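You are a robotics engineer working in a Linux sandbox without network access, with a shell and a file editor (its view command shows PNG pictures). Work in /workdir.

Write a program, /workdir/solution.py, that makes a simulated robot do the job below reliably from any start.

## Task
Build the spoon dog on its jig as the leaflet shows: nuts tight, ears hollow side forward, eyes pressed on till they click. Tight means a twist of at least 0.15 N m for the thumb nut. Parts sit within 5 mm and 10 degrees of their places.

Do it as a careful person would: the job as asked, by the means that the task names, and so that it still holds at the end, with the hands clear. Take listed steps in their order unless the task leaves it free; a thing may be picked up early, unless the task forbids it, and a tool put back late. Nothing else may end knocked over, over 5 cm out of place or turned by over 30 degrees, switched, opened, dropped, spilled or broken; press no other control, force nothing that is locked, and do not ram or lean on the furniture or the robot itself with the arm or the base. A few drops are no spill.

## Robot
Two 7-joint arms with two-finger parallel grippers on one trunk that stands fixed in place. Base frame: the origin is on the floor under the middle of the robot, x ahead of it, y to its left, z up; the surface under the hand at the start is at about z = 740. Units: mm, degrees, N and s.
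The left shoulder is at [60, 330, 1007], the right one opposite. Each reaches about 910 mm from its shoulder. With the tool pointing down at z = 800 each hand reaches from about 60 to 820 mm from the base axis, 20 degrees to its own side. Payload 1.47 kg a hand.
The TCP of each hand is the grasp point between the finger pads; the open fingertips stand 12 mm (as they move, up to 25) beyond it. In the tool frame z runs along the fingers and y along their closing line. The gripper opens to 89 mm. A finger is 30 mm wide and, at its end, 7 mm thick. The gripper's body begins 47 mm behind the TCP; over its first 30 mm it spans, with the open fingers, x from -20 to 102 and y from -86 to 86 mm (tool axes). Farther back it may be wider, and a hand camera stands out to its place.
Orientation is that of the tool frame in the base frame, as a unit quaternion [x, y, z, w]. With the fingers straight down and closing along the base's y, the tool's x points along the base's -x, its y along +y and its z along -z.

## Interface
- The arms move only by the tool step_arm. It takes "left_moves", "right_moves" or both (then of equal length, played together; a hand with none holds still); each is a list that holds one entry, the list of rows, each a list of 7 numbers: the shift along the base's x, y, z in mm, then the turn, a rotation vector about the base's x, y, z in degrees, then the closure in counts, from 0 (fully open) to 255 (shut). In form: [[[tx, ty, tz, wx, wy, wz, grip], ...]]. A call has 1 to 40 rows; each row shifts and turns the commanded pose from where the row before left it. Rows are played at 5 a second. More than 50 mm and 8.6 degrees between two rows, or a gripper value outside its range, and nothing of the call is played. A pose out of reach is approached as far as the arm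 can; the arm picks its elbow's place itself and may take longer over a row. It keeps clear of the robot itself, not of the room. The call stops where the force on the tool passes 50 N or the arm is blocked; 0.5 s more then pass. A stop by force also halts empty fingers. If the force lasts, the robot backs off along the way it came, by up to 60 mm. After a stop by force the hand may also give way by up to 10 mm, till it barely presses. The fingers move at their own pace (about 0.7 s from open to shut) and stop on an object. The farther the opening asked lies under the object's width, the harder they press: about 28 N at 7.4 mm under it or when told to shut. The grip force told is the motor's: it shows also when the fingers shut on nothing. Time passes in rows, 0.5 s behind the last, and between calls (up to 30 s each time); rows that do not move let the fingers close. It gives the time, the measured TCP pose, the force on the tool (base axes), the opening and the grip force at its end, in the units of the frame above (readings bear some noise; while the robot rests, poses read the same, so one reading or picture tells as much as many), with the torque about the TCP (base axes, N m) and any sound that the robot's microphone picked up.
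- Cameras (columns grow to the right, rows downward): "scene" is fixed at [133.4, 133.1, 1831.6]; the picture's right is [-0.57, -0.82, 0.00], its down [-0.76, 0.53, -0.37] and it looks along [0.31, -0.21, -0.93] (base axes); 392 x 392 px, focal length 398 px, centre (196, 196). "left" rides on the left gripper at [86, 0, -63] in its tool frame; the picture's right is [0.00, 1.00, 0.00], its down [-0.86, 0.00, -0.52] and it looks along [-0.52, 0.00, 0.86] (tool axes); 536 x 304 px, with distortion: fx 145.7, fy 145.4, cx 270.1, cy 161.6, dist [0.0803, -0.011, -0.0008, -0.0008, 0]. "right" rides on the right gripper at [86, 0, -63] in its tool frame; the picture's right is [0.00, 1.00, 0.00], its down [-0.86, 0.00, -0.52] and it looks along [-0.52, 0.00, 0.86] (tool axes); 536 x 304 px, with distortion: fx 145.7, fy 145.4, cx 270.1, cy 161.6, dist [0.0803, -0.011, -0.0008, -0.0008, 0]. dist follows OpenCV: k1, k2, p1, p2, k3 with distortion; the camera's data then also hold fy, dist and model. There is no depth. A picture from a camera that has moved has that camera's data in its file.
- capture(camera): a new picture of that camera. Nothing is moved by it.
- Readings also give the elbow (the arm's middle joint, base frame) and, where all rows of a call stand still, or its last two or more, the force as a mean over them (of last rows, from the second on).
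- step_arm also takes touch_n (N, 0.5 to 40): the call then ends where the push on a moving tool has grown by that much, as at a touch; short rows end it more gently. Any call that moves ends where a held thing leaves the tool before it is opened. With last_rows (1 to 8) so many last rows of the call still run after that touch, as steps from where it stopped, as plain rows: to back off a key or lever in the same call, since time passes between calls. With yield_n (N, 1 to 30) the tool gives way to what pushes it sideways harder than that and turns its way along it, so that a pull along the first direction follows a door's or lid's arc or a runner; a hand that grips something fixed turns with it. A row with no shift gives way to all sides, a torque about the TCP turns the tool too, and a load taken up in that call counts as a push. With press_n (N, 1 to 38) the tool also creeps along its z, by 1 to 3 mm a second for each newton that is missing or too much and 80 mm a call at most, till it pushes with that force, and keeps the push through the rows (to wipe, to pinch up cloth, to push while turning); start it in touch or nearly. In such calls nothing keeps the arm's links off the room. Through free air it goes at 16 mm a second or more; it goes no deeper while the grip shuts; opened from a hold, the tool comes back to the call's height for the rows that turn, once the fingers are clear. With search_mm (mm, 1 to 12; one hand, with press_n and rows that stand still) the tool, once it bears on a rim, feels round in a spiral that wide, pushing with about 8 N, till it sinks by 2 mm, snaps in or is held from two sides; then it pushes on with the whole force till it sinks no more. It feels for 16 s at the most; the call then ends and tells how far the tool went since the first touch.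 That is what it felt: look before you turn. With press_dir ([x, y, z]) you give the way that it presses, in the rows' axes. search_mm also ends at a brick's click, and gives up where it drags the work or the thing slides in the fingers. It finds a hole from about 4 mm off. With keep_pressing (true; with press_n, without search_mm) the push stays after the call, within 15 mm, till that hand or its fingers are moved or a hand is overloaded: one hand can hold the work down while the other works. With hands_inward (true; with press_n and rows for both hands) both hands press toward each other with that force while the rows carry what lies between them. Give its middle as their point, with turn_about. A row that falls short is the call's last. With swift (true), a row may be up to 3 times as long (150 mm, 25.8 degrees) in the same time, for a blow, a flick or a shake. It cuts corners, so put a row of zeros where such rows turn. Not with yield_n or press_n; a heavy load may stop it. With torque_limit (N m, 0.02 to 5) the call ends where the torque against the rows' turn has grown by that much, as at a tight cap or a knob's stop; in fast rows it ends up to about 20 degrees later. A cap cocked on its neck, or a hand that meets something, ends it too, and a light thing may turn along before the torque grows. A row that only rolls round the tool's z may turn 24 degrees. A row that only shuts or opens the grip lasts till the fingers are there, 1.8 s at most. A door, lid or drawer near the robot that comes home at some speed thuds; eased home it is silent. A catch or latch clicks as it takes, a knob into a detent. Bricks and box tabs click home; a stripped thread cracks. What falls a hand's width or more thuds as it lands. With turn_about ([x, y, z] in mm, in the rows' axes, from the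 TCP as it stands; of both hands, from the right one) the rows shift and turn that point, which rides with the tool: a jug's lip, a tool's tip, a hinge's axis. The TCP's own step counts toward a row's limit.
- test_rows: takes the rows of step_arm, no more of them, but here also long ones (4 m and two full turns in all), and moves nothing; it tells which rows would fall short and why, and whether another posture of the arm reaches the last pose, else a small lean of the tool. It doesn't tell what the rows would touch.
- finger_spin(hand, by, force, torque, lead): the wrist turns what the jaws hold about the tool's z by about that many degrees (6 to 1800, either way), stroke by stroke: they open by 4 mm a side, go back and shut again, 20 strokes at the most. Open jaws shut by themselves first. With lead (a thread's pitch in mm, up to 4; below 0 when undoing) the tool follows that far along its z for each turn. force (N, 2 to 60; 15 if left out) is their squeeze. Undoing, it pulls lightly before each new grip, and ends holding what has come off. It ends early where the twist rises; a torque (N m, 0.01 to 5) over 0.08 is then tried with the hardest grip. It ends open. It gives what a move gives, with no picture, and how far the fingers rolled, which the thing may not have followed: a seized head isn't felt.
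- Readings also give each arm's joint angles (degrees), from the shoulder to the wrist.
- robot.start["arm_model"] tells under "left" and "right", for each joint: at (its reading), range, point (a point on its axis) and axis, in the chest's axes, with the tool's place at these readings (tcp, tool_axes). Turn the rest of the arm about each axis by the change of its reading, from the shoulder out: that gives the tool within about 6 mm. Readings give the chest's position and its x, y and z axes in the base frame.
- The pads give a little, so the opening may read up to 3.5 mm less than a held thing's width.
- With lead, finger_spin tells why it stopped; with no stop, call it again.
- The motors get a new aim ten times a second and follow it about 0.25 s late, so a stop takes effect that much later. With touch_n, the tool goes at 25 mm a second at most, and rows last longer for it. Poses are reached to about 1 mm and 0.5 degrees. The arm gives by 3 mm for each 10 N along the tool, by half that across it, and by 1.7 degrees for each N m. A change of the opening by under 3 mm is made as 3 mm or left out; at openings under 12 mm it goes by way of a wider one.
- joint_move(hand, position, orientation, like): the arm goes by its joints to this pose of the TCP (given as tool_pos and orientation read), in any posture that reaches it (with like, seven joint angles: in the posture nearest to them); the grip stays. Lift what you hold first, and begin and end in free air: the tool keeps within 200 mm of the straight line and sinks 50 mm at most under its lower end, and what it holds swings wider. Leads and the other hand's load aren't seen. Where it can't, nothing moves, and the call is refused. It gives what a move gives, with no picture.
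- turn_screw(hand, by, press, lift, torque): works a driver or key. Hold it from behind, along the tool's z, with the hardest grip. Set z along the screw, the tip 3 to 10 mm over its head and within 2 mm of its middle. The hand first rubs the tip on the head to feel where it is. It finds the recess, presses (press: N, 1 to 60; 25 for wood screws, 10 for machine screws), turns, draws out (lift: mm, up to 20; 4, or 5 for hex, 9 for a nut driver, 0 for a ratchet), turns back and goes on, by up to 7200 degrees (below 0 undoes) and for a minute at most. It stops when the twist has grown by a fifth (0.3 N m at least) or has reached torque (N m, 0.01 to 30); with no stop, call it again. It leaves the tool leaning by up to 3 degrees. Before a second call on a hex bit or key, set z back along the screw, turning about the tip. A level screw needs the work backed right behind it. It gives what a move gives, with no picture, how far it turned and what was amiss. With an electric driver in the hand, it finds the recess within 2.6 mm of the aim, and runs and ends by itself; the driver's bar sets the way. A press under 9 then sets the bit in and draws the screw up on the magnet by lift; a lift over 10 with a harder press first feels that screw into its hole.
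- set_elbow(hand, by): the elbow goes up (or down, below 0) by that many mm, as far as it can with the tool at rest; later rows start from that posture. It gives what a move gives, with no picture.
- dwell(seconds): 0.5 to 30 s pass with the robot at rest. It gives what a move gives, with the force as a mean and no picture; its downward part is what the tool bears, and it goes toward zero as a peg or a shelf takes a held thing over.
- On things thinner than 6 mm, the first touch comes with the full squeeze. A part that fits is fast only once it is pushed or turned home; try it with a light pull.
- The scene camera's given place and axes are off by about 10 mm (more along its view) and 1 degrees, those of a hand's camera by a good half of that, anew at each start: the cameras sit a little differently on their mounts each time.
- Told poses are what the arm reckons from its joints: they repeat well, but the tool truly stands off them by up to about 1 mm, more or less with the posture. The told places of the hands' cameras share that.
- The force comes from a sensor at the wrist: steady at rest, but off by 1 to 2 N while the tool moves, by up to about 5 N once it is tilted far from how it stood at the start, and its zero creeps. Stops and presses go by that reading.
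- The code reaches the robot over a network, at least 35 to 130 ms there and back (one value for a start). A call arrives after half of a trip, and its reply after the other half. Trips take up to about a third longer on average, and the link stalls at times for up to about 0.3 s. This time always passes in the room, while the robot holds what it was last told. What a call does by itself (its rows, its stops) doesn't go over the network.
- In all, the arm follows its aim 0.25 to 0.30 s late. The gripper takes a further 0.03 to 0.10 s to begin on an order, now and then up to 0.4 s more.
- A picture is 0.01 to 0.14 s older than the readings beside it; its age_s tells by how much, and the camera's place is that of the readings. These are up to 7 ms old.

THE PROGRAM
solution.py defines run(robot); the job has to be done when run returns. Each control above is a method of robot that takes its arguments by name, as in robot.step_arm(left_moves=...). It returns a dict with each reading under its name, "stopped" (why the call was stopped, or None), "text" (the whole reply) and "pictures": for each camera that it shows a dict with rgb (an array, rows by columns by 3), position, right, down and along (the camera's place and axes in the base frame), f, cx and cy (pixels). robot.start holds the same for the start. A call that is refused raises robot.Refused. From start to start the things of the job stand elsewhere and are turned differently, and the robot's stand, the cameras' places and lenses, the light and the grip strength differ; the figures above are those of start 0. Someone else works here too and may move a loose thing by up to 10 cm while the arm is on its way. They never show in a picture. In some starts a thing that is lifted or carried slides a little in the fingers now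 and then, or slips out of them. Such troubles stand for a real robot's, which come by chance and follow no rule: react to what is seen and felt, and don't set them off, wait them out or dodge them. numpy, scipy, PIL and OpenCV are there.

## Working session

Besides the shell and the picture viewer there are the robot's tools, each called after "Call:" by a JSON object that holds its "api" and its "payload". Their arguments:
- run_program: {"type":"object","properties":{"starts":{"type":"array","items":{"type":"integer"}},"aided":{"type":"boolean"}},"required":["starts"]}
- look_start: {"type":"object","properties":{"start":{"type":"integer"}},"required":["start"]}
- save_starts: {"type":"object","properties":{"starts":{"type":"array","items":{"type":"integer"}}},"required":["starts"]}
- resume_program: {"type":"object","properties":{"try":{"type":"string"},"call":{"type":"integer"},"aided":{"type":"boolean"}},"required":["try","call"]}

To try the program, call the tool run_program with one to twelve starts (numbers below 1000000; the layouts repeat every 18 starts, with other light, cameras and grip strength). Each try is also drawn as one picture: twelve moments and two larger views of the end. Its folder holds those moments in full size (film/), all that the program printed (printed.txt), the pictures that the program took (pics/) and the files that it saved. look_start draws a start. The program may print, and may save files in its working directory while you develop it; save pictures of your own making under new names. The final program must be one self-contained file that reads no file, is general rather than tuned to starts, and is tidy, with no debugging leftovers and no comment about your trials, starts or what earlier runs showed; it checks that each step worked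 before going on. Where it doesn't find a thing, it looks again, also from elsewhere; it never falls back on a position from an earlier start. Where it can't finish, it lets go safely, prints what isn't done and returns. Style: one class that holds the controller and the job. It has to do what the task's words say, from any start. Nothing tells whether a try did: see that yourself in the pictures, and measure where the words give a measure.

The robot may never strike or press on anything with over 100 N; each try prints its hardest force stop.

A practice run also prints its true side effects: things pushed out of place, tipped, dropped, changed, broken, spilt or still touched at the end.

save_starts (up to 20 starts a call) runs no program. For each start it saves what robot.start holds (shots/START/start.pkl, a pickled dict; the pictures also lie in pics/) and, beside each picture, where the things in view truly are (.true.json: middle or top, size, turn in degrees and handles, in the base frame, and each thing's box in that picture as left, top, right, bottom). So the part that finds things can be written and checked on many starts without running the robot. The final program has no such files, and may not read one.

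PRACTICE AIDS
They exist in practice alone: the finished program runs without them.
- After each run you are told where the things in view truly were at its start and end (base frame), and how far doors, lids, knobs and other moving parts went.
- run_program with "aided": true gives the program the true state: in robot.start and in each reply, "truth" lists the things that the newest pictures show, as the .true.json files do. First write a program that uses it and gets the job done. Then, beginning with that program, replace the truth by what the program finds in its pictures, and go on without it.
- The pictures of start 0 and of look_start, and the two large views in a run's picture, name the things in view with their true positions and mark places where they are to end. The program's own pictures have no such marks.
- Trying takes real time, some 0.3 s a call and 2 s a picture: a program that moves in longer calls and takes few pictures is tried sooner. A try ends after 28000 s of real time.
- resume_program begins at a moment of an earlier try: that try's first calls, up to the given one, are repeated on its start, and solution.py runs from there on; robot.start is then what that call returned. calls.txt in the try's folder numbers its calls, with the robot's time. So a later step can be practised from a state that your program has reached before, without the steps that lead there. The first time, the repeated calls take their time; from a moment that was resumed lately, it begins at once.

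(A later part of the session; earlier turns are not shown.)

```bash
cd /workdir && sed -n 271,525p src/h_robot.py
```

```text
                yield [start, *back, self.lifted(hand, back[-1], rise), self.lifted(hand, goal, rise), goal]
        for _ in range(60):
            backs = np.array([shift(0, 0, -length) for length in chance.uniform(0, 90, 2)])
            steps = chance.normal((-40, 0.25 * arm.point[0, 1], 50), 80, (2, 3)) * chance.uniform(0.3, 1.3, (2, 1))
            near = inverse(arm, ends @ backs, np.array([start, goal]), 8)[0]
            far, awkward = inverse(arm, np.array([shift(step) for step in steps]) @ ends @ backs, near, 12)
            if np.isfinite(awkward).all() and np.abs(far - near).max() < 120:
                yield [start, near[0], far[0], far[1], near[1], goal]

    def path_through(self, hand, stops):
        """The postures and tool poses on the way through some postures, and how far the tool has come at each."""
        steps = [int((np.abs(b - a) * [3, 3, 2, 2, 1.3, 1.3, 0.8]).max() / 3) + 1 for a, b in zip(stops, stops[1:])]
        joints = np.vstack([np.linspace(a, b, count + 1) for a, b, count in zip(stops, stops[1:], steps)])
        tools = forward(self.arms[hand], joints)[0]
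        along = np.concatenate([[0], np.cumsum(norm(np.diff(tools[:, :3, 3], axis=0)))])
        return Record(stops=stops, joints=joints, tools=tools, along=along)

    def route(self, hand, goal, slack):
        """A clear path to a posture, which may be tighter than wished by `slack` mm. A load is carried low and away
        from the table's rim."""
        paths = (self.path_through(hand, stops) for stops in self.detours(hand, self.joints(hand), goal))
        if self.held[hand]:
            load = apply(self.held[hand].in_hand, self.held[hand].middle[None])

            def risk(path):
                return fall_risk(apply(path.tools[1:], load)[:, 0], self.jig) @ np.diff(path.along)

            paths = itertools.chain(sorted(itertools.islice(paths, 48), key=risk), paths)
        best, most = None, -slack
        for number, path in enumerate(paths):
            clear = np.minimum(self.tool_room(hand, path.tools), self.link_room(hand, path.joints) + 12)
            wanted = np.minimum(clear[0] + 0.15 * path.along, clear[-1] + 0.15 * (path.along[-1] - path.along))
            spare = (clear - wanted.clip(None, 20)).min()
            if spare > most and (spare > -1.5 or clear.min() > min(4, clear[0] - 1, clear[-1] - 1)):
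                best, most, path.clear = path, spare, clear
            if best and most > -1.5 - 0.2 * max(0, number - 24):
                break
        self.note("route", hand, number, most if best else "none")
        if not best:
            raise Blocked(f"no clear way for the {hand} hand")
        return best

    def travel(self, hand, target, rest=1, slack=np.inf):
        """Takes the tool to a pose by a clear way, feeling along where that is tight, and the elbow up to where it
        was planned."""
        goal, awkward = inverse(self.arms[hand], target[None])
        if not np.isfinite(awkward[0]):
            raise Blocked(f"out of the {hand} hand's reach")
        path = self.route(hand, goal[0], slack)
        tools, self.trail[hand] = path.tools, self.trail[hand][-2:] + [path.stops]
        off_start, off_end = self.tool(hand)[:3, 3] - tools[0, :3, 3], target[:3, 3] - tools[-1, :3, 3]
        tools[:, :3, 3] += np.linspace(off_start, off_end, len(tools))
        tools[-1], tight = target, maximum_filter(path.clear < 8, 7)
        for stretch in np.split(np.arange(len(tools)), np.flatnonzero(np.diff(tight)) + 1):
            if tight[stretch[0]]:
                self.note("tight", hand, path.clear[stretch].min(), path.along[stretch[[0, -1]]], path.along[-1])
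                self.line(hand, *tools[stretch], stride=6.0, rest=rest, touch_n=12)
            else:
                self.line(hand, *tools[stretch], stride=24.0 if self.held[hand] else 42.0, rest=rest)
        planned, elbow = forward(self.arms[hand], np.array([goal[0], self.joints(hand)]))[1][:, 3]
        if norm(planned - elbow) > 60 and planned[2] - elbow[2] > 10:
            self.call("set_elbow", hand=hand, by=planned[2] - elbow[2])
            self.note("elbow", hand, planned - elbow, planned - forward(self.arms[hand], self.joints(hand)[None])[1][0, 3], (inv(target) @ self.tool(hand))[:3, 3])
            self.line(hand, target, rest=rest)

    def rest_pose(self, hand):
        joints = np.append(REST_POSTURE[:6], self.joints(hand)[6].clip(-120, 120))
        return forward(self.arms[hand], joints[None])[0][0]

    def parked(self, hand):
        off = inv(self.rest_pose(hand)) @ self.tool(hand)
        return norm(off[:3, 3]) < 80 and angle(off[:3, 2], Z) < 25

    def park(self, hand):
        """Takes a hand out of the other's way."""
        if not self.parked(hand):
            self.travel(hand, self.rest_pose(hand), 0)
        self.trail[hand] = []

    # ------------------------------------------------------------ looking about

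    def look_at(self, hand, target, distance, dislike, margin=20.0):
        """A picture of a point from about that far. `dislike` rates tool poses and the sides from which they look."""
        tools, cost = viewpoints(target, distance)
        cost = cost + dislike(tools, unit((tools @ MOUNT)[:, :3, 3] - target))
        points, joints, tries = thinned(self.obstacles(hand, with_other=False), 8.0), np.zeros((len(tools), 7)), 0
        total = np.full(len(tools), np.inf)
        groups = np.array_split(np.argsort(cost), 24)
        for group, later in zip(groups, [cost[group[0]] for group in groups[1:]] + [np.inf]):
            group = group[self.tool_room(hand, tools[group]) >= margin]
            if len(group):
                awkward, joints[group] = self.posture_cost(hand, tools[group], points)
                way = (np.abs(joints[group] - self.joints(hand)) * [1, 1, 1, 1, 1, 1, 0.6]).max(1)
                tight = np.maximum(0, 45 - self.link_room(hand, joints[group]))
                total[group] = np.where(tight < 42, cost[group] + awkward + way / 60 + (tight / 20) ** 2, np.inf)
            while total.min() < later + 2 and tries < 6:
                best, tries = total.argmin(), tries + 1
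                try:
                    self.travel(hand, tools[best], 2, 8.0 if tries < 5 else np.inf)
                    return self.picture(hand)
                except Blocked:
                    total[np.abs(joints - joints[best]).max(1) < 30] = np.inf
        raise Blocked(f"the {hand} hand can't look at {np.round(target)}")

    def find_the_jig(self):
        """Finds the jig and the leaflet from high above, and the cameras' rough places on the hands."""
        pictures = []
        for spots in ([(370, 40, -10), (440, 170, 10), (380, 320, 35)], [(520, 150, 60), (300, 100, 0)]):
            for hand, side in zip(HANDS, (1, -1)):
                self.park(other(hand))
                for x, y, yaw in spots:
                    self.travel(hand, facing((x, side * y + 50, 1070), side * yaw))
                    pictures.append(self.picture(hand))
                self.mounts[hand] = mount_by_fingers([picture for picture in pictures if picture.hand == hand])
            found = find_jig(pictures)
            if found is not None:
                self.jig = make_thing(JIG, found)
                self.things += [self.jig, make_thing(LEAFLET, find_leaflet(pictures, self.jig))]
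                return pictures
        raise Trouble("the jig isn't to be seen")

    def calibrate_cameras(self, pictures):
        """Looks at the jig from several sides with each hand and fits the cameras' poses."""
        for hand, side in zip(HANDS[::-1], (-1, 1)):
            self.park(other(hand))
            for wish, yaw, gap in (((-0.5, 0.6, 1), 50, OPEN), ((-0.7, -0.5, 1), 110, 50), ((0.1, -0.1, 1), 190, 20),
                                   ((0, 0.5, 1), 270, OPEN)):
                self.set_gap(hand, gap)
                dislike = from_side(np.multiply(wish, [1, side, 1]), side * yaw)
                pictures.append(self.look_at(hand, middle_of(self.jig) - 40 * Z, 235, dislike, 25.0))
        poses = []
        for hand in HANDS:
            own = [picture for picture in pictures if picture.hand == hand]
            jig = make_thing(JIG, self.jig.pose)
            fit(own[-4:], jig, np.array([6, 6, 4, 0.3, 0.3, 1.5]))
            score = calibrate(own, jig, np.array([4, 4, 1.5, 0.1, 0.1, 1]))
            self.note("calibration", hand, score, untwist(inv(MOUNT) @ self.mounts[hand]) * [1, 1, 1, 57.3, 57.3, 57.3], jig.pose[:3, 3], heading(jig.pose))
            if score < 0.3:
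                raise Trouble(f"the {hand} camera's pictures don't fit the jig")
            poses.append(jig.pose)
        self.jig.pose = poses[0] @ twist(untwist(inv(poses[0]) @ poses[1]) / 2)

    def survey(self, spots, distance, wish):
        """Pictures of the table from above each of the spots."""
        pictures = []
        for hand in sorted(HANDS, key=self.parked):
            shoulders = np.array([self.arms[each].point[0] for each in (hand, other(hand))])
            for spot in spots:
                if norm(shoulders - spot).argmin() == 0:
                    with contextlib.suppress(Blocked):
                        self.park(other(hand))
                        pictures.append(self.look_at(hand, spot, distance, from_side(wish)))
        return pictures

    def table_spots(self):
        offsets = [(-150, 380), (30, 380), (200, 360), (0, 190), (-160, 190), (-160, 0), (-160, -190), (0, -190),
                   (190, -270), (190, -400), (20, -380), (-150, -380)]
        return [self.jig.pose[:3, 3] + (x, y - 13, -12) for x, y in offsets]

    def find(self, kind):
        return next((thing for thing in self.things if thing.kind is kind), None)

    def missing(self):
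        """The kinds of the parts that the job needs and whose places aren't known."""
        kinds = [step.kind for step in self.steps]
        for thing in self.things:
            if thing.kind in kinds:
                kinds.remove(thing.kind)
        return kinds

    def gone(self, pictures, thing):
        """Whether a loose thing is missing from pictures that should show it."""
        close = [picture for picture in nearest_pictures(pictures, thing, 4)
                 if norm(camera(picture)[:3, 3] - middle_of(thing)) < 400]
        seen, others = make_thing(thing.kind, thing.pose), [each for each in self.things if each is not thing]
        score = fit(close, seen, np.array([1.5, 1.5, 0.5, 0.2, 0.2, 1.0]), others)
        self.note("absent?", thing.name, score, thing.score, len(close), seen.marks)
        return len(close) > 1 and seen.marks > 12 and score < min(0.33, 0.55 * thing.score)

    def follow_board(self, pictures, kind):
        """Finds a board anew. If it has been moved, what lay on it is forgotten."""
        old = self.find(kind)
        new = find_board(pictures, kind, self.jig, [thing for thing in self.things if thing.slab and thing is not old])
        if new and old:
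            score = fit(nearest_pictures(pictures, old, 5), make_thing(kind, old.pose), np.full(6, 0.3), search=False)
            self.note("board", kind.name, apart(kind, old.pose, new.pose), new.score, score)
            if apart(kind, old.pose, new.pose) < 3 or new.score < 1.15 * score:
                return
            self.things = [thing for thing in self.things if self.holder(thing) or not on_slab(middle_of(thing), old)]
        self.things += filter(None, [new])

    def take_stock(self, pictures, least):
        """Finds in the pictures the boards and parts whose places aren't known. Returns the doubtful finds."""
        for kind in (SPOON_BOARD, FITTINGS_BOARD):
            self.follow_board(pictures, kind)
        self.things = [thing for thing in self.things
                       if not thing.grips or thing.placed or self.holder(thing) or not self.gone(pictures, thing)]
        for board, kind, place, leans in RACKS:
            if kind in self.missing() and self.find(board):
                fits = [make_thing(kind, self.find(board).pose @ place @ turn(Y, lean)) for lean in leans]
                if all(norm(middle_of(fits[0]) - middle_of(each)) > 15 for each in self.things if each.kind is kind):
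                    close, doubt = nearest_pictures(pictures, fits[0], 4), np.array([1.3, 1.3, 0.5, 1.5, 1.5, 1.5])
                    for thing in fits:
                        thing.score, thing.racked = fit(close, thing, doubt, self.things), True
                    self.things += [thing for thing in [max(fits, key=lambda thing: thing.score)] if thing.score > 0.33]
        (x0, x1), (y0, y1) = TABLE_TOP
        doubtful = []
        for black, height in ((False, TALLEST_PART + 4), (True, 35)):
            kinds = [kind for kind in self.missing() if (kind.colour == BLACK) == black]
            if kinds:
                corner = self.jig.pose[:3, 3] * [1, 1, 0] + TABLE * Z
                found, others = find_parts(pictures, self.jig, self.things, kinds, corner + (x0 - 8, y0 - 8, -2),
                                           corner + (x1, y1 + 8, height), least)
                self.things += found
                doubtful += others
                self.note("found", [(thing.name, round(thing.score, 2), middle_of(thing).round()) for thing in found])
        return [thing for thing in doubtful if thing.kind in self.missing()]

    def views_of(self, thing, distance=130):
        return [picture for wish in SLANTS for picture in self.survey([middle_of(thing)], distance, wish)]

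    def look_closely(self, thing):
        """Takes a thing's pose anew from close by, whichever way up it lies."""
        pictures = self.views_of(thing)
        if pictures:
            seen = reconsidered(pictures, self.jig, thing, [each for each in self.things if each is not thing])
            self.note("closely", thing.name, thing.score, seen.score, middle_of(seen), "up", seen.pose[2, :3], "moved", apart(thing.kind, thing.pose, seen.pose))
            thing.pose, thing.score = seen.pose, seen.score
            self.things = [each for each in self.things if each is thing or each.placed or not each.grips
                           or each.score > 1.5 * thing.score or not overlaps(each, [thing])]

    def search(self, kinds, pictures=(), near=None):
        """Looks for what is missing till these kinds are found: near a place if one is given, then all over the
        table, then closer."""
        pictures, doubtful = list(pictures), []
        above = Z + 0.3 * (self.searches > 0) * turn(Z, 110 * self.searches)[:3, 0] - 0.15 * X
        self.searches += 1
        for stage in range(near is None, 4):
            if stage == 0:
                corners = ((-70, -70), (60, -60), (60, 60), (-70, 70))
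                pictures += self.survey([near * [1, 1, 0] + (x, y, TABLE) for x, y in corners], 230, above)
            elif stage == 1:
                self.unexplored = TALLEST_PART
                pictures += self.survey(self.table_spots(), 260, above)
            else:
                for wish in SLANTS:
                    pictures += self.survey([middle_of(thing) for thing in doubtful[:3]], 130, wish)
            doubtful = self.take_stock(pictures, 0.4 if stage < 3 else 0.27)
            if not any(kind in self.missing() for kind in kinds):
                break
            self.unexplored = 45.0 if all(kind in (NUT, EYE, SPACER) for kind in self.missing()) else TALLEST_PART
        self.unexplored = 0.0

    def note(self, *words):
        pass
```

```bash
cd /workdir && cat src/i_plan.py
```

```text
    # ------------------------------------------------------------ choosing grasps

    def holder(self, thing):
        return next((hand for hand in HANDS if self.held[hand] is thing), None)

    def strain(self, hand, tools):
        """A quick guess at how ill each tool pose suits a hand."""
        way, place = tools[..., :3, 2], tools[..., :3, 3]
        stretch, lean = norm(place - 270 * way - self.arms[hand].point[1]), angle(way, -Z)
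        tips = place[..., 2] + 23 * way[..., 2] - 15 * np.abs(tools[..., 2, 0])
        body = place[..., 2] - 70 * way[..., 2] - 45 * np.sqrt(1.001 - way[..., 2] ** 2)
        fine = (stretch < 745) & (lean < 125) & (np.minimum(tips, body) > TABLE)
        return np.where(fine, (lean / 40) ** 2 + (np.maximum(0, stretch - 660) / 50) ** 2, np.inf)

    def grasp_cost(self, hand, tools, grasps, points, margin, arrives, spins):
        """How tight and awkward it is to come and go with the tool at each pose; infinite if it can't be done."""
        clear = np.zeros(len(tools))
        sites = np.unique(np.column_stack([grasps.width, grasps.centre]), axis=0, return_inverse=True)[1].ravel()
        for site in range(sites.max() + 1):
            free = np.flatnonzero(sites == site)
            width, centre = grasps.width[free[0]], apply(tools[free], 20 * Z[None]).mean((0, 1))
            near = around(points, centre)
            free = free[hand_clearance(tools[free], opening(width), near[norm(near - centre) < 24], margin) >= margin]
            clear[free] = np.inf
            moves = [(opening(width), 0, shift(0, 0, -back)) for back in (0, 25, 50, 75)]
            moves += [(width, rise, np.eye(4)) for rise in (0, 15, 35)[:3 if arrives else 1]]
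            moves += [(width + 13, -2, turn(Z, degrees)) for degrees in range(0, 180, 30) if spins and arrives]
            for gap, rise, move in moves:
                clear[free] = np.minimum(clear[free], self.room(shift(rise * Z) @ tools[free] @ move, gap, near))
                free = free[clear[free] >= margin]
        cost = np.where(clear >= margin, (np.maximum(0, 5 - clear) / 2.5) ** 2, np.inf)
        for move, worst in ((0, np.inf), (30, np.inf), (75, 5.0)):
            free = np.isfinite(cost)
            moved = shift(0, 0, 45) @ tools[free] if arrives and move == 30 else tools[free] @ shift(0, 0, -move)
            cost[free] += np.minimum(self.posture_cost(hand, moved, thinned(points, 12.0))[0] / 3, worst)
        return cost

    def cheapest(self, hand, thing, start=True, goals=None, screwed=False, count=1, limit=30.0, rough=False):
        """The cheapest grasps with which a hand can take a thing where it is, let go of it at one of the goals,
        or both."""
        held = self.held[hand] is thing
        more = (rough_grasps if rough else low_grasps)(thing, self.things) if start and not held else ()
        grasps = together([grasps_of(thing.kind), *more])
        for way in self.shunned:
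            if way.hand == hand and way.thing.kind is thing.kind:
                grasps.cost += 1.5 * ((norm(grasps.centre - way.centre) + np.abs(grasps.width - way.width) < 1)
                                      & (angle(grasps.tool[:, :3, 2], way.tool[:3, 2]) < 20))
        if held:
            grasps = Record(tool=inv(thing.in_hand)[None], cost=np.zeros(1), width=np.array([thing.width]),
                            centre=thing.centre[None], low=np.zeros(1, bool))
        if screwed:
            grasps = some(grasps, along_axis(grasps))
        stations = [thing.pose @ thing.likes] * (start and not held) + [goals] * (goals is not None)
        points = self.obstacles(hand, thing, with_other=False)
        tools = [poses @ grasps.tool[:, None] for poses in stations]
        costs = [self.strain(hand, each) for each in tools]
        sure = [np.full(each.shape, np.inf) for each in costs]
        for side in list(range(len(stations)))[::-1] * (40 if len(grasps.cost) else 0):
            total = np.sort(grasps.cost + sum(each.min(1) for each in sure))
            bound = min(limit, total[min(count, len(total)) - 1] - 0.7)
            hope = costs[side] + (grasps.cost + sum(each.min(1) for each in costs if each is not costs[side]))[:, None]
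            open_ = np.flatnonzero((hope < bound) & np.isinf(sure[side]) & (costs[side] < sure[side].min(1)[:, None]))
            if len(open_):
                at = np.unravel_index(open_[np.argsort(hope.ravel()[open_])[:300]], hope.shape)
                costs[side][at] += self.grasp_cost(hand, tools[side][at], some(grasps, at[0]), points,
                                                   0.3 if held else 1.3, stations[side] is goals, screwed)
                sure[side][at] = costs[side][at]
        total = grasps.cost + sum(each.min(1) for each in sure)
        grasps.cost = total
        return [Record(**vars(some(grasps, at)), hand=hand, thing=thing, then="mount",
                       poses=[poses[each[at].argmin()] for poses, each in zip(stations, sure)])
                for at in np.argsort(total)[:count] if total[at] < limit]

    def free_ground(self, thing):
        """For each cell of the ground, how far it is from the other things and from the table's rim."""
        ground = ground_at(TABLE)
        free = on_table(ground, self.jig, 20) & ~on_slab(ground, self.jig, -25)
        free &= ground[..., 0] < self.jig.pose[0, 3] + 100
        for each in self.things:
            if each.slab:
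                free &= ~on_slab(ground, each)
            elif each is not thing:
                free[ground_cells(apply(each.pose, each.points))] = False
        return cv2.distanceTransform(np.uint8(free), cv2.DIST_L2, 5) * CELL

    def hands_for(self, thing):
        return [self.holder(thing)] if self.holder(thing) else HANDS

    def places_aside(self, thing, rests):
        """For the three best free spots on the table, the poses in which a thing may be left there."""
        room = self.free_ground(thing)
        spots = ground_at(TABLE)[::6, ::6][room[::6, ::6] > 12]
        poses = np.array([spin @ shift(-apply(rest, thing.middle) * [1, 1, 0]) @ rest
                          for rest in rests for spin in SPINS[::2]])
        shapes = apply(poses, thinned(thing.points, 6 + thing.radius / 4))
        free = np.array([room[ground_cells(shapes + spot)].min(1) for spot in spots]).reshape(-1, len(poses))
        stretch = np.max([norm((spots - arm.point[0])[:, :2]) for arm in self.arms.values()], 0)
        worth = np.percentile(free, 80, axis=1).clip(0, 60) + free.max(1).clip(0, 25)
        worth -= 0.3 * np.maximum(stretch - 580, 0) + 0.3 * np.maximum(330 - spots[:, 0], 0)
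        worth -= 0.04 * norm((spots - middle_of(thing))[:, :2])
        worth[free.max(1) < 8] = -np.inf
        for _ in range(3):
            if np.isfinite(worth).any():
                best = worth.argmax()
                worth[norm(spots - spots[best]) < 60] = -np.inf
                yield shift(spots[best] + Z) @ poses[free[best] >= min(20, 0.7 * free[best].max())]

    def ways_aside(self, thing, rests):
        """Ways to set a thing down on the table in one of these resting poses."""
        for goals, hand in itertools.product(self.places_aside(thing, rests), self.hands_for(thing)):
            for way in self.cheapest(hand, thing, goals=goals):
                way.then = "set down"
                yield way

    def ways_by_table(self, thing, rests, goals, screwed, changes):
        """Ways to a goal that set the thing down and take it anew, with that many more changes of grasp."""
        for way in self.ways_aside(thing, rests):
            lying = make_thing(thing.kind, way.poses[-1])
            if thing.kind in STEADY and lying.pose[2, 2] > 0.9:
                lying.pose = levelled(lying.pose, thing.middle)
            set_down(lying, self.things)
            self.things[self.things.index(thing)] = lying
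            way.cost += 3 + min((each.cost for each in self.ways(lying, goals, screwed, changes)), default=np.inf)
            self.things[self.things.index(lying)] = thing
            yield way

    def meeting(self, giver, gives, takes, thing):
        """The cost and pose of the best place in the air for a thing on which both hands have these grasps."""
        grasps, joints = {giver: gives, other(giver): takes}, {}
        base = pose(Rotation.align_vectors(-Y, grasps["left"][:3, 2] - grasps["right"][:3, 2])[0].as_matrix())
        x, y = self.jig.pose[:2, 3]
        places = [shift(x - back, y / 3, z) for back, z in ((90, 855), (110, 900), (55, 900), (110, 970), (55, 970))]
        turns = np.array([turn(Z, yaw) @ turn(X, roll) @ turn(Y, pitch)
                          for yaw in (-25, 0, 25) for roll in (-25, 0, 25) for pitch in range(0, 360, 30)])
        poses = np.concatenate([place @ turns @ base @ shift(-thing.middle) for place in places])
        points = thinned(np.concatenate([apply(each.pose, each.points) for each in self.things
                                         if each is not thing and not self.holder(each)] + [TRUNK]), 10.0)
        cost = sum(0.2 * self.strain(hand, poses @ grasp) for hand, grasp in grasps.items())
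        cost += 0.3 * fall_risk(apply(poses, thing.middle[None])[:, 0], self.jig) - 1
        poses, cost = poses[np.argsort(cost)[:260]], np.sort(cost)[:260]
        load = apply(poses, thinned(thing.points, 12.0))
        clear = np.minimum(cKDTree(points).query(load, distance_upper_bound=30)[0], load[..., 2] - TABLE).min(1)
        for grasp in grasps.values():
            clear[clear >= 24] = self.room(poses[clear >= 24] @ grasp, 30, points)
        cost[clear < 24] = np.inf
        poses, cost = poses[np.argsort(cost)[:70]], np.sort(cost)[:70]
        for hand, grasp in grasps.items():
            awkward, joints[hand] = self.posture_cost(hand, poses @ grasp, points)
            cost += awkward + self.posture_cost(hand, poses @ grasp @ shift(0, 0, -70), points)[0] / 2
        cost[self.between_arms(giver, joints[giver], joints[other(giver)]) < 10] = np.inf
        return cost.min(), poses[cost.argmin()]

    def ways_by_air(self, thing, giver, goals, screwed):
        """Ways to a goal that pass the thing from one hand to the other."""
        taking = self.cheapest(other(giver), thing, False, goals, screwed, 150, 9.0)
        giving = self.cheapest(giver, thing, count=300, limit=12.0) if taking else []
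        if not giving:
            return
        likes = thing.likes[::3]
        gives = np.array([way.tool for way in giving])
        takes = np.array([like @ way.tool for way in taking for like in likes])
        cost = np.add.outer([way.cost for way in giving], np.repeat([way.cost for way in taking], len(likes)))
        cost += (np.maximum(0, 95 - angle(gives[:, None, :3, 2], takes[:, :3, 2])) / 18) ** 2
        order, count = np.argsort(cost, axis=None)[:16000], 0
        for first, second in (np.unravel_index(order[at:at + 800], cost.shape) for at in range(0, len(order), 800)):
            widths = np.array([(giving[a].width, taking[b // len(likes)].width) for a, b in zip(first, second)])
            between, clear = inv(gives[first]) @ takes[second], np.zeros(len(first))
            for mine, theirs in np.unique(widths, axis=0):
                free = np.flatnonzero((widths == (mine, theirs)).all(1))
                clear[free] = 6.0
                moments = ((between, opening(theirs), mine), (inv(between), opening(mine), theirs),
                           (between, theirs, mine), (between @ shift(0, 0, -20), opening(theirs), mine))
                for poses, gap, their_gap in moments:
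                    room = hand_clearance(poses[free], gap, hand_points(round(their_gap)), 6.0)
                    clear[free] = np.minimum(clear[free], room)
                    free = free[clear[free] > 1.8]
            total = np.where(clear > 1.8, cost[first, second] + (6 - clear) ** 2 / 6, np.inf)
            for at in np.argsort(total)[:min(3, np.isfinite(total).sum())]:
                way, onward = Record(**vars(giving[first[at]])), taking[second[at] // len(likes)]
                awkward, way.meeting = self.meeting(giver, way.tool, takes[second[at]], thing)
                way.taker = Record(hand=other(giver), tool=takes[second[at]], width=onward.width,
                                   centre=apply(likes[second[at] % len(likes)], onward.centre), low=False, then="mount")
                way.cost, way.then = total[at] + awkward + 3, "pass"
                count += np.isfinite(awkward)
                yield way
            if count >= 4:
                return

    def ways(self, thing, goals, screwed, changes):
        """Ways to bring a thing to one of the goals with that many changes of grasp."""
        hands, steady = self.hands_for(thing), thing.kind in STEADY
        if changes == 0:
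            return [way for hand in hands for way in self.cheapest(hand, thing, True, goals, screwed)]
        if changes == 1:
            ways = [way for hand in hands for way in self.ways_by_air(thing, hand, goals, screwed)]
            count = 4 * (steady or not any(np.isfinite(way.cost) for way in ways))
            by_table = self.ways_by_table(thing, usual_rests(thing), goals, screwed, 0)
            return ways + list(itertools.islice(by_table, count))
        ways = [way for aside in itertools.islice(self.places_aside(thing, thing.rests[:1]), int(steady))
                for hand in hands for way in self.ways_by_air(thing, hand, aside, False)]
        for rest in thing.rests[1:4]:
            if not any(np.isfinite(way.cost) for way in ways):
                ways += itertools.islice(self.ways_by_table(thing, [rest], goals, screwed, 1), 1)
        return ways

    def plan(self, things, step):
        """The cheapest way to bring one of the things to a step's seat. A hold in which mounting has failed
        is soon given up."""
        goals, ways = self.find(step.support).pose @ step.seat @ step.kind.likes, []
        for changes, good, fair in ((0, 3, 16 if self.holder(things[0]) else 9), (1, 14, np.inf), (2, np.inf, np.inf)):
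            for thing in things:
                for way in self.ways(thing, goals, step.finish == "screw", changes):
                    way.cost += 8 * thing.misses * (changes == 0)
                    ways.append(way)
                if min((way.cost for way in ways), default=np.inf) < good:
                    break
            best = min(ways, key=lambda way: way.cost, default=None)
            if best and best.cost < fair:
                return best
        return self.way_out(things[0])

    def way_out(self, thing):
        """A way to take a thing anyhow from where it lies ill, and to put it down elsewhere."""
        ways = [way for hand in HANDS if not self.holder(thing) for way in self.cheapest(hand, thing, rough=True)]
        if not ways:
            raise Lost(thing, f"there is no way to bring the {thing.name} to its place")
        way = min(ways, key=lambda way: way.cost)
        way.then = "put down"
        return way
```

```bash
cd /workdir && cat src/g_grasp.py
```

```text
# ---------------------------------------------------------------- grasps and the leaflet's steps

NUT_TORQUE, PITCH = 0.25, 1.0
MOST_MISSES = 4  # after so many mishaps with one hold, the thing is put down as it is


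def opening(width):
    """The gap with which the fingers come to a thing and leave it."""
    return round(max(width + 8, 14))


def thinned(points, spacing):
    cells = np.int64(np.floor(points / spacing)) @ [1 << 40, 1 << 20, 1]
    return points[np.unique(cells, return_index=True)[1]]


def around(points, place):
    """The points near a place, the sparser the farther off they are."""
    far = norm(points - place)
    return np.concatenate([points[far < 45], thinned(points[(far >= 45) & (far < 90)], 5.0),
                           thinned(points[(far >= 90) & (far < 420)], 11.0)])


def grasps_at(site, flips):
    """Tool poses that put the pads on a grip site, and how poor a hold each gives."""
    centre, tools, costs = site.line.mean(0), [], []
    level = X if abs(site.closing[2]) > 0.99 else unit(np.cross(site.closing, Z))
    for closing, degrees in itertools.product((site.closing, -site.closing)[:flips], range(0, 360, 15)):
        way = turn(closing, degrees)[:3, :3] @ level
        axes = np.column_stack([np.cross(closing, way), closing, way])
        x, _, z = ((site.line - centre) @ axes).T
        tips = np.unique(np.round(z.max() * np.array([0.3, 0.7, 1, 1, 1, 1]) + [0, 0, 0.5, 3, 6, 12]))
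        for tip, side in itertools.product(tips, (0, -7, 7, -11.5, 11.5, -17, 17)):
            inset = np.minimum(15 - np.abs(x - side), tip - z)
            if (inset > 0.3).mean() > 0.45:
                tools.append(pose(axes, centre) @ shift(side, 0, tip - finger_tip(site.width)))
                costs.append(site.cost + 3 * (inset <= 0.3).mean() + (side / 16) ** 2 + tip / 30
                             + (max(0, 5 - inset[inset > 0.3].mean()) / 2.5) ** 2)
    return np.array(tools), np.array(costs)


def usable(kind, site, tools, cost, low=False):
    """Those of the grasps on a site in which nothing but the pads touches the thing."""
    points = around(kind.points, site.line.mean(0))
    clear = hand_clearance(tools, site.width + 4, points, 2.0)
    tools, cost = tools[clear > 0.9], (cost + 1.5 * (2 - clear))[clear > 0.9]
    free = np.min([hand_clearance(tools @ shift(0, 0, -back), opening(site.width), points, 2.0)
                   for back in (0, 12, 26)], 0) > 1.5
    return Record(tool=tools[free], cost=cost[free], width=np.full(free.sum(), site.width),
                  centre=np.tile(site.line.mean(0), (free.sum(), 1)), low=np.full(free.sum(), low))


def together(records):
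    return Record(**{key: np.concatenate([getattr(each, key) for each in records]) for key in vars(records[0])})


@functools.lru_cache(maxsize=None)
def grasps_of(kind):
    """The grasps of a kind, in its own axes."""
    return together([usable(kind, site, *grasps_at(site, 1 if len(kind.likes) > 1 else 2)) for site in kind.grips])


def over_floor(tool, width, things):
    """The tool pose next to this one with the fingers straight down and their tips just over the floor."""
    outer = opening(width) / 2 + 7
    tips = apply(tool, np.array([(x, y, finger_tip(width)) for x in (-15, 15) for y in (-outer, outer)]))
    height = floor_under(tips, things).max() + 0.45 + max(finger_tip(width), finger_tip(opening(width)))
    return shift(*tips.mean(0)[:2], height) @ turn(Z, heading(tool)) @ turn(X, 180)


def low_grasps(thing, things):
    """More grasps for a thing where it lies flat: with the fingertips on the floor."""
    for site in thing.grips:
        closing, line = thing.pose[:3, :3] @ site.closing, apply(thing.pose, site.line)
        if len(thing.likes) == 1 and abs(closing[2]) < 0.3 and (line[:, 2] - floor_under(line, things)).mean() < 6:
            start = shift(line.mean(0)) @ turn(Z, np.degrees(np.arctan2(closing[1], closing[0])) + 90) @ turn(X, 180)
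            sides = np.repeat([0, -7, 7, -11.5, 11.5], 2)
            tools = [over_floor(start @ turn(Z, 180 * number) @ shift(side, 0, 0), site.width, things)
                     for number, side in enumerate(sides)]
            if (apply(inv(tools[0]), line)[:, 2] < finger_tip(site.width) + 0.2).mean() > 0.6:
                cost = site.cost + 2 + (sides / 16) ** 2
                yield usable(thing.kind, site, inv(thing.pose) @ np.array(tools), cost, True)


def rough_grasps(thing, things):
    """More grasps for a thing where it lies, across any part that the fingers can straddle. It may turn in them."""
    points = apply(thing.pose, thinned(thing.points, 2.5))
    leans = [np.eye(4)] + [spin @ turn(Y, lean) @ inv(spin) for lean in (22, 44) for spin in SPINS[::4]]
    turns = np.array([lean @ turn(Z, yaw) @ turn(X, 180) for lean in leans for yaw in range(0, 360, 20)])
    corners = np.array([(x, y, finger_tip(10)) for x in (-15, 15) for y in (-14, 14)])
    for spot in thinned(points, 8 + thing.radius / 8):
        tools = shift(spot) @ turns @ shift(0, 0, 5 - finger_tip(10))
        tips = apply(tools, corners)
        tools[:, 2, 3] += np.maximum(0, 1.2 + floor_under(tips, things) - tips[..., 2]).max(1)
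        x, y, z = np.moveaxis(apply(inv(tools), points[norm(points - spot) < 60]), -1, 0)
        between = (np.abs(x) < 16) & (np.abs(y) < 30) & (z < finger_tip(10))
        held = (between & (np.abs(x) < 12) & (z < finger_tip(10) - 1.5)).sum(1) > 5
        low, high = np.where(between, y, 30).min(1), np.where(between, y, -30).max(1)
        tools[:, :3, 3] += tools[:, :3, 1] * (low + high)[:, None] / 2
        for width in (6, 12, 20, 28):
            fits = held & (high - low <= width) & (high - low > width - 8)
            if fits.any():
                site = Record(line=apply(inv(thing.pose), spot[None]), width=width)
                cost = 5 + width / 6 + norm(spot - points.mean(0)) / 30
                yield usable(thing.kind, site, inv(thing.pose) @ tools[fits], np.full(fits.sum(), cost))


def usual_rests(thing):
    """The poses in which a thing is best set down. One with a round foot may lean, as it rights itself."""
    if thing.kind in (NUT, EYE) and thing.pose[2, 2] < 0.9:
        leans = (15, 30) if thing.kind is EYE else (15,)
        return [np.eye(4)] + [shift(0, 0, lean / 10) @ turn(X, lean) @ spin for lean in leans for spin in SPINS[::3]]
    return thing.rests[:1] if thing.kind in STEADY else thing.rests[1:3]


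def along_axis(grasps):
    """Which grasps hold a nut by its knurl so that the wrist's roll turns it."""
    off_axis = norm(grasps.centre[:, :2] - apply(grasps.tool, 22 * Z[None])[:, 0, :2])
    return (grasps.tool[:, 2, 2] < -0.997) & (off_axis < 3) & (grasps.width > 20)


def likeliest_hole(tries, play, reach):
    """Where, within reach, a hole with that much play most likely is, after tries (x, y, height) that came down
    on its rim."""
    if not len(tries):
        return np.zeros(2)
    spots = np.stack(np.meshgrid(*[np.linspace(-reach, reach, 31)] * 2), -1).reshape(-1, 2)
    far = norm(spots[:, None] - tries[:, :2])
    rim = tries[:, 2] - 0.6 * far.clip(None, play + 1.8)
    cost = 0.5 * (norm(spots) / (1.0 + play)) ** 2 + 0.5 * len(tries) * rim.var(1) / 0.5 ** 2
    return spots[(cost - np.log(1.02 - np.exp(-0.5 * (far / play) ** 4)).sum(1)).argmin()]


def make_step(name, kind, support, seat, entry, play, finish="rest"):
    """A part's seat on its support, how far it goes from where the two first overlap, and by how much it may
    miss the way in. Within `inside` of its seat it has surely found that way."""
    return Record(name=name, kind=kind, support=support, seat=shift(seat), entry=entry, play=play, finish=finish,
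                  inside=7.5 if finish == "screw" else entry - 3.8, thing=None, fast=False)


def leaflet_steps():
    studs = (("shoulder", SHOULDER), ("hip", HIP))
    steps = [make_step("spine", SPINE, JIG, (0, 0, POST_TOP), 10.0, 0.8)]
    steps += [make_step(kind.name, kind, SPINE, (HIP if hind else SHOULDER, 0, -POST_TOP), 22.5 if left else 30.5, 1.3)
              for (hind, left), kind in LEGS.items()]
    steps += [make_step(f"{name} spacer", SPACER, SPINE, (x, 0, 22.4), 14.6, 1.3) for name, x in studs]
    steps += [make_step(f"{name} nut", NUT, SPINE, (x, 0, 28.4), 8.6, 1.2, "screw") for name, x in studs]
    steps += [make_step("tail", TAIL, SPINE, (122, 0, 5.7), 12.0, 0.8),
              make_step("tongue", TONGUE, SPINE, (NECK, 0, 42), 25.2, 1.3),
              make_step("skull", SKULL, SPINE, (NECK, 0, 48.8), 18.4, 1.3),
              make_step("neck nut", NUT, SPINE, (NECK, 0, 56.9), 10.3, 1.2, "screw")]
    steps += [make_step(f"{side} eye", EYE, SKULL, pin, 4.0, 0.6, "click") for side, pin in zip(HANDS, EYE_PINS)]
    steps += [make_step(f"{side} ear", EAR, SKULL, mouth - 12 * Z, 12.0, 0.8)
              for side, mouth in zip(HANDS, EAR_SOCKETS)]
    return steps
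```

```bash
cd /workdir && ls runs | tail -14; cat lg; echo; grep -n "TROUBLE\|STOPPED" runs/035_start51/log.txt | cut -c1-170 | head -20; echo; grep -n "TROUBLE\|STOPPED" runs/035_start61/log.txt | cut -c1-170 | head -20; echo;  grep -n "TROUBLE\|STOPPED" runs/035_start58/log.txt | cut -c1-170 | head -30
```

```text
033_start49
034_start40
035_start50
035_start51
035_start52
035_start53
035_start54
035_start55
035_start56
035_start57
035_start58
035_start59
035_start60
035_start61
#!/bin/bash
# lg run from_call [n]
grep "^\[" runs/$1/log.txt | awk -v a=${2:-0} '{n=substr($1,2)+0; if(n>=a)print}' | sed 's/ t[0-9]* c[0-9]*//' | cut -c1-${W:-170} | grep -v "${X:-over \|--- mount\|====}" | head -${3:-60}

37:[132 t279 c60 p45] TROUBLE the right front leg isn't where it was
63:[184 t423 c100 p61] TROUBLE the right front leg slipped out of the fingers
92:[265 t586 c156 p96] TROUBLE no right front leg is to be seen
106:[302 t662 c174 p112] TROUBLE no right front leg is to be seen
119:[337 t731 c191 p128] TROUBLE no right front leg is to be seen
120:[337 t731 c191 p128] STOPPED Traceback (most recent call last):

38:[136 t295 c87 p48] TROUBLE the right front leg slipped out of the fingers
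334:[657 t1826 c223 p190] TROUBLE the eye slipped out of the fingers
346:[701 t1922 c267 p209] TROUBLE there is no way to bring the eye to its place
352:[715 t1980 c294 p216] TROUBLE there is no way to bring the eye to its place
357:[729 t2032 c321 p223] TROUBLE there is no way to bring the eye to its place
358:[729 t2032 c321 p223] STOPPED Traceback (most recent call last):

145:[316 t651 c109 p91] TROUBLE the spacer slipped out of the fingers
178:[382 t790 c126 p111] TROUBLE the spacer slipped out of the fingers
241:[501 t1158 c138 p146] TROUBLE the hip nut's thread hasn't caught
325:[647 t1571 c157 p186] TROUBLE the nut slipped out of the fingers
337:[678 t1644 c176 p196] TROUBLE the fingers didn't close on the nut
348:[708 t1731 c200 p206] TROUBLE the fingers didn't close on the nut
358:[737 t1821 c223 p216] TROUBLE the fingers didn't close on the nut
369:[769 t1908 c246 p226] TROUBLE the fingers didn't close on the nut
379:[798 t1989 c270 p236] TROUBLE the fingers didn't close on the nut
390:[828 t2074 c290 p246] TROUBLE the fingers didn't close on the nut
399:[856 t2155 c310 p256] TROUBLE the fingers didn't close on the nut
410:[884 t2225 c328 p266] TROUBLE the fingers didn't close on the nut
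416:[901 t2266 c350 p273] TROUBLE there is no way to bring the nut to its place
425:[927 t2356 c369 p283] TROUBLE the fingers didn't close on the nut
435:[954 t2424 c386 p293] TROUBLE the fingers didn't close on the nut
445:[982 t2499 c405 p303] TROUBLE the fingers didn't close on the nut
456:[1012 t2584 c427 p313] TROUBLE the fingers didn't close on the nut
559:[1190 t3100 c458 p359] TROUBLE the ear slipped out of the fingers
586:[1249 t3210 c469 p379] TROUBLE the fingers didn't close on the ear
597:[1279 t3269 c476 p389] TROUBLE the fingers didn't close on the ear
609:[1308 t3324 c484 p399] TROUBLE the fingers didn't close on the ear
619:[1336 t3389 c493 p409] TROUBLE the fingers didn't close on the ear
```

```bash
cd /workdir && W=210 X="agree\|elbow\|board\|watch" ./lg 035_start51 105 48
```

```text
[106 p38] align jig 0.64 1592 [-0.3 -1.3 -1.0 -0.0 -0.0 0.0]
[112 p40] in hand spine 0 0 0.61 1989 [-0.3 -0.3 0.9] [0.7 -0.1 0.1]
[112 p40]    truth [-0.8 0.3 -0.5] tilt 0.78 1
[115 p40]   peck [0.0 0.0] [0.1 0.2 1.9]
[115 p40]   in after 1 spine [0.1 0.2 1.9]
[116 p40]   down [0.4 -0.0 0.9] True (-0.20 0.30 -0.50)
[122 p42] inspect spine 0.67 837 [0.4 0.1 1.2] [-0.7 0.1 -0.0]
[122 p42] ===== right front leg
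[122 p42] way right front leg right mount 3.39 width 15.70 tip [3.5 -6.1 96.0] z [0.0 -0.0 -1.0] leans (0 0)
[132 p45] locate right front leg 0.23 was 0.56 [0.2 -0.3 0.0 -0.0 0.0 0.4]
[132 p45] TROUBLE the right front leg isn't where it was
[140 p49] absent? nut 0.31 0.61 3 149
[140 p49] found ((right front leg 0.63 [660 -260 772]))
[146 p52] closely right front leg 0.63 0.59 [660 -260 772] up [-0.6 0.7 0.3] moved 0.88
[146 p52]    truth [0.9 -0.5 -0.7] tilt 75.32 75
[146 p52] way right front leg right set down 13.77 width 2.40 tip [1.4 22.1 68.0] z [0.0 -0.7 -0.7] leans (44 45)
[153 p55] locate right front leg 0.58 was 0.59 [0.7 0.8 -0.9 0.1 -0.1 0.3]
[155 p55] at grasp right front leg [-0.3 -0.9 -0.3]
[156 p55] closed 2.40 for 2.40 (-0.50 0.10 1.60)
[156 p55] lift 0 5.13 5.13 9.86
[157 p55] way right front leg right set down 7.74 width 2.40 tip [1.4 22.7 67.8] z [0.0 -0.7 -0.7] leans (45)
[166 p58] in hand right front leg 0 0 0.64 662 [0.7 -0.1 0.1] [-0.7 1.1 0.4]
[166 p58]    truth [0.3 -0.1 -0.1] tilt 1.25 1
[168 p58] set down right front leg [-0.1 0.3 -1.2]
[170 p58] way right front leg left mount 3.39 width 15.70 tip [3.5 -6.1 96.0] z [0.0 -0.0 -1.0] leans (0 0)
[178 p61] locate right front leg 0.66 was 0.59 [0.8 -0.8 -0.4 0.0 -0.2 0.7]
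[180 p61] at grasp right front leg [0.5 0.4 0.2]
[181 p61] closed 15.50 for 15.70 (0.10 -0.20 0.10)
[181 p61] lift 0 7.50 7.50 12.00
[182 p61] --- mount
[182 p61] route left 36 0.00
[183 p61] heard thud
[183 p61] stopped step_arm stopped in row 4 (left hand): the held thing left the tool; the commanded pose is now the measured one
[184 p61] TROUBLE the right front leg slipped out of the fingers
[195 p65] found ()
[195 p65] tight right 2.83 [0.0 45.3] 119.01
[221 p77] found ((nut 0.54 [739 -263 749]))
[221 p77] found ()
[221 p77] found ()
[230 p80] closely nut 0.54 0.63 [737 -262 749] up [-0.0 0.0 1.0] moved 1.48
[230 p80]    truth [1.2 -1.4 0.0] tilt 0.01 0
[239 p84] found ()
[239 p84] tight left -1.78 [0.0 22.9] 305.90
[265 p96] found ()
[265 p96] found ()
[265 p96] found ()
[265 p96] TROUBLE no right front leg is to be seen
[276 p100] found ()
```

```bash
cd /workdir && W=210 X="agree\|elbow\|route\|board\|watch" ./lg 035_start58 636 30; echo; W=210 X="agree\|elbow\|route\|board\|watch" ./lg 035_start58 1000 14
```

```text
[642 p186] locate nut 0.55 was 0.49 [-0.4 -0.8 -1.0 0.2 1.9 -2.0]
[644 p186] at grasp nut [-0.1 0.2 -0.4]
[645 p186] closed 23.10 for 23.00 (-0.50 0.40 1.30)
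[645 p186] lift 0 7.31 7.31 12.00
[646 p186] stopped step_arm stopped in row 5 (right hand): the held thing left the tool; the commanded pose is now the measured one
[647 p186] TROUBLE the nut slipped out of the fingers
[656 p190] found ((nut 0.61 [699 75.0 750]))
[665 p193] closely nut 0.61 0.68 [698 74.7 751] up [0.1 0.9 0.4] moved 1.34
[665 p193]    truth [-0.5 -1.3 -0.5] tilt 65.11 62
[665 p193] way nut left put down 8.04 width 12.00 tip [6.7 6.3 16.3] z [-0.3 -0.7 -0.6] leans (14)
[667 p193] tight left 6.99 [178 213] 212.91
[673 p196] locate nut 0.66 was 0.68 [0.8 -0.5 0.3 -3.0 0.4 0.8]
[675 p196] at grasp nut [-0.9 -0.2 0.1]
[676 p196] closed 0.00 for 12.00 (-0.40 0.30 0.00)
[678 p196] TROUBLE the fingers didn't close on the nut
[678 p196] tight left -0.79 [0.0 60.6] 743.12
[689 p200] found ((nut 0.63 [697 60.0 749]))
[695 p203] closely nut 0.63 0.62 [697 60.9 749] up [-0.0 -0.0 1.0] moved 0.66
[695 p203]    truth [1.4 -0.1 -1.0] tilt 0.20 13
[695 p203] way nut right put down 8.97 width 12.00 tip [-2.1 11.8 16.3] z [-0.2 -0.3 -0.9] leans (22)
[703 p206] locate nut 0.44 was 0.62 [1.5 -1.5 0.8 -0.4 -0.5 -1.0]
[705 p206] at grasp nut [0.5 0.3 -0.1]
[706 p206] closed 0.00 for 12.00 (-0.70 0.50 0.90)
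[708 p206] TROUBLE the fingers didn't close on the nut
[717 p210] found ((nut 0.66 [699 65.0 749]))
[725 p213] closely nut 0.66 0.62 [698 65.0 749] up [-0.0 -0.0 1.0] moved 0.69
[725 p213]    truth [-0.8 -1.0 0.0] tilt 0.08 0
[725 p213] way nut right put down 9.34 width 12.00 tip [13.5 -0.2 16.3] z [-0.3 0.6 -0.7] leans (44)
[732 p216] locate nut 0.55 was 0.62 [-1.6 0.1 -0.2 0.2 0.4 0.4]
[734 p216] at grasp nut [0.0 0.2 -0.0]

[1000 p310] closely nut 0.66 0.67 [707 127 749] up [0.0 -0.0 1.0] moved 0.77
[1000 p310]    truth [-0.4 -0.6 0.0] tilt 0.04 0
[1000 p310] way nut right put down 12.57 width 12.00 tip [-7.7 -4.8 14.5] z [0.3 0.6 -0.7] leans (44)
[1007 p313] locate nut 0.56 was 0.67 [1.9 1.6 -0.6 0.3 -0.4 -1.0]
[1009 p313] at grasp nut [-0.2 -0.0 -0.7]
[1010 p313] closed 0.00 for 12.00 (0.30 -0.30 2.80)
[1012 p313] TROUBLE the fingers didn't close on the nut
[1012 p313] tight right 5.49 [0.0 31.8] 807.37
[1024 p317] found ((nut 0.64 [704 138 749]))
[1031 p320] closely nut 0.64 0.65 [704 138 749] up [0.0 -0.0 1.0] moved 0.18
[1031 p320]    truth [-0.3 -0.6 0.0] tilt 0.01 0
[1031 p320] way nut left set down 20.22 width 23.00 tip [0.0 11.4 15.3] z [0.0 0.3 -1.0] leans (15 15)
[1038 p323] locate nut 0.74 was 0.65 [-0.2 -0.5 0.9 -0.1 0.0 0.4]
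[1040 p323] at grasp nut [-0.2 0.7 -0.5]
```

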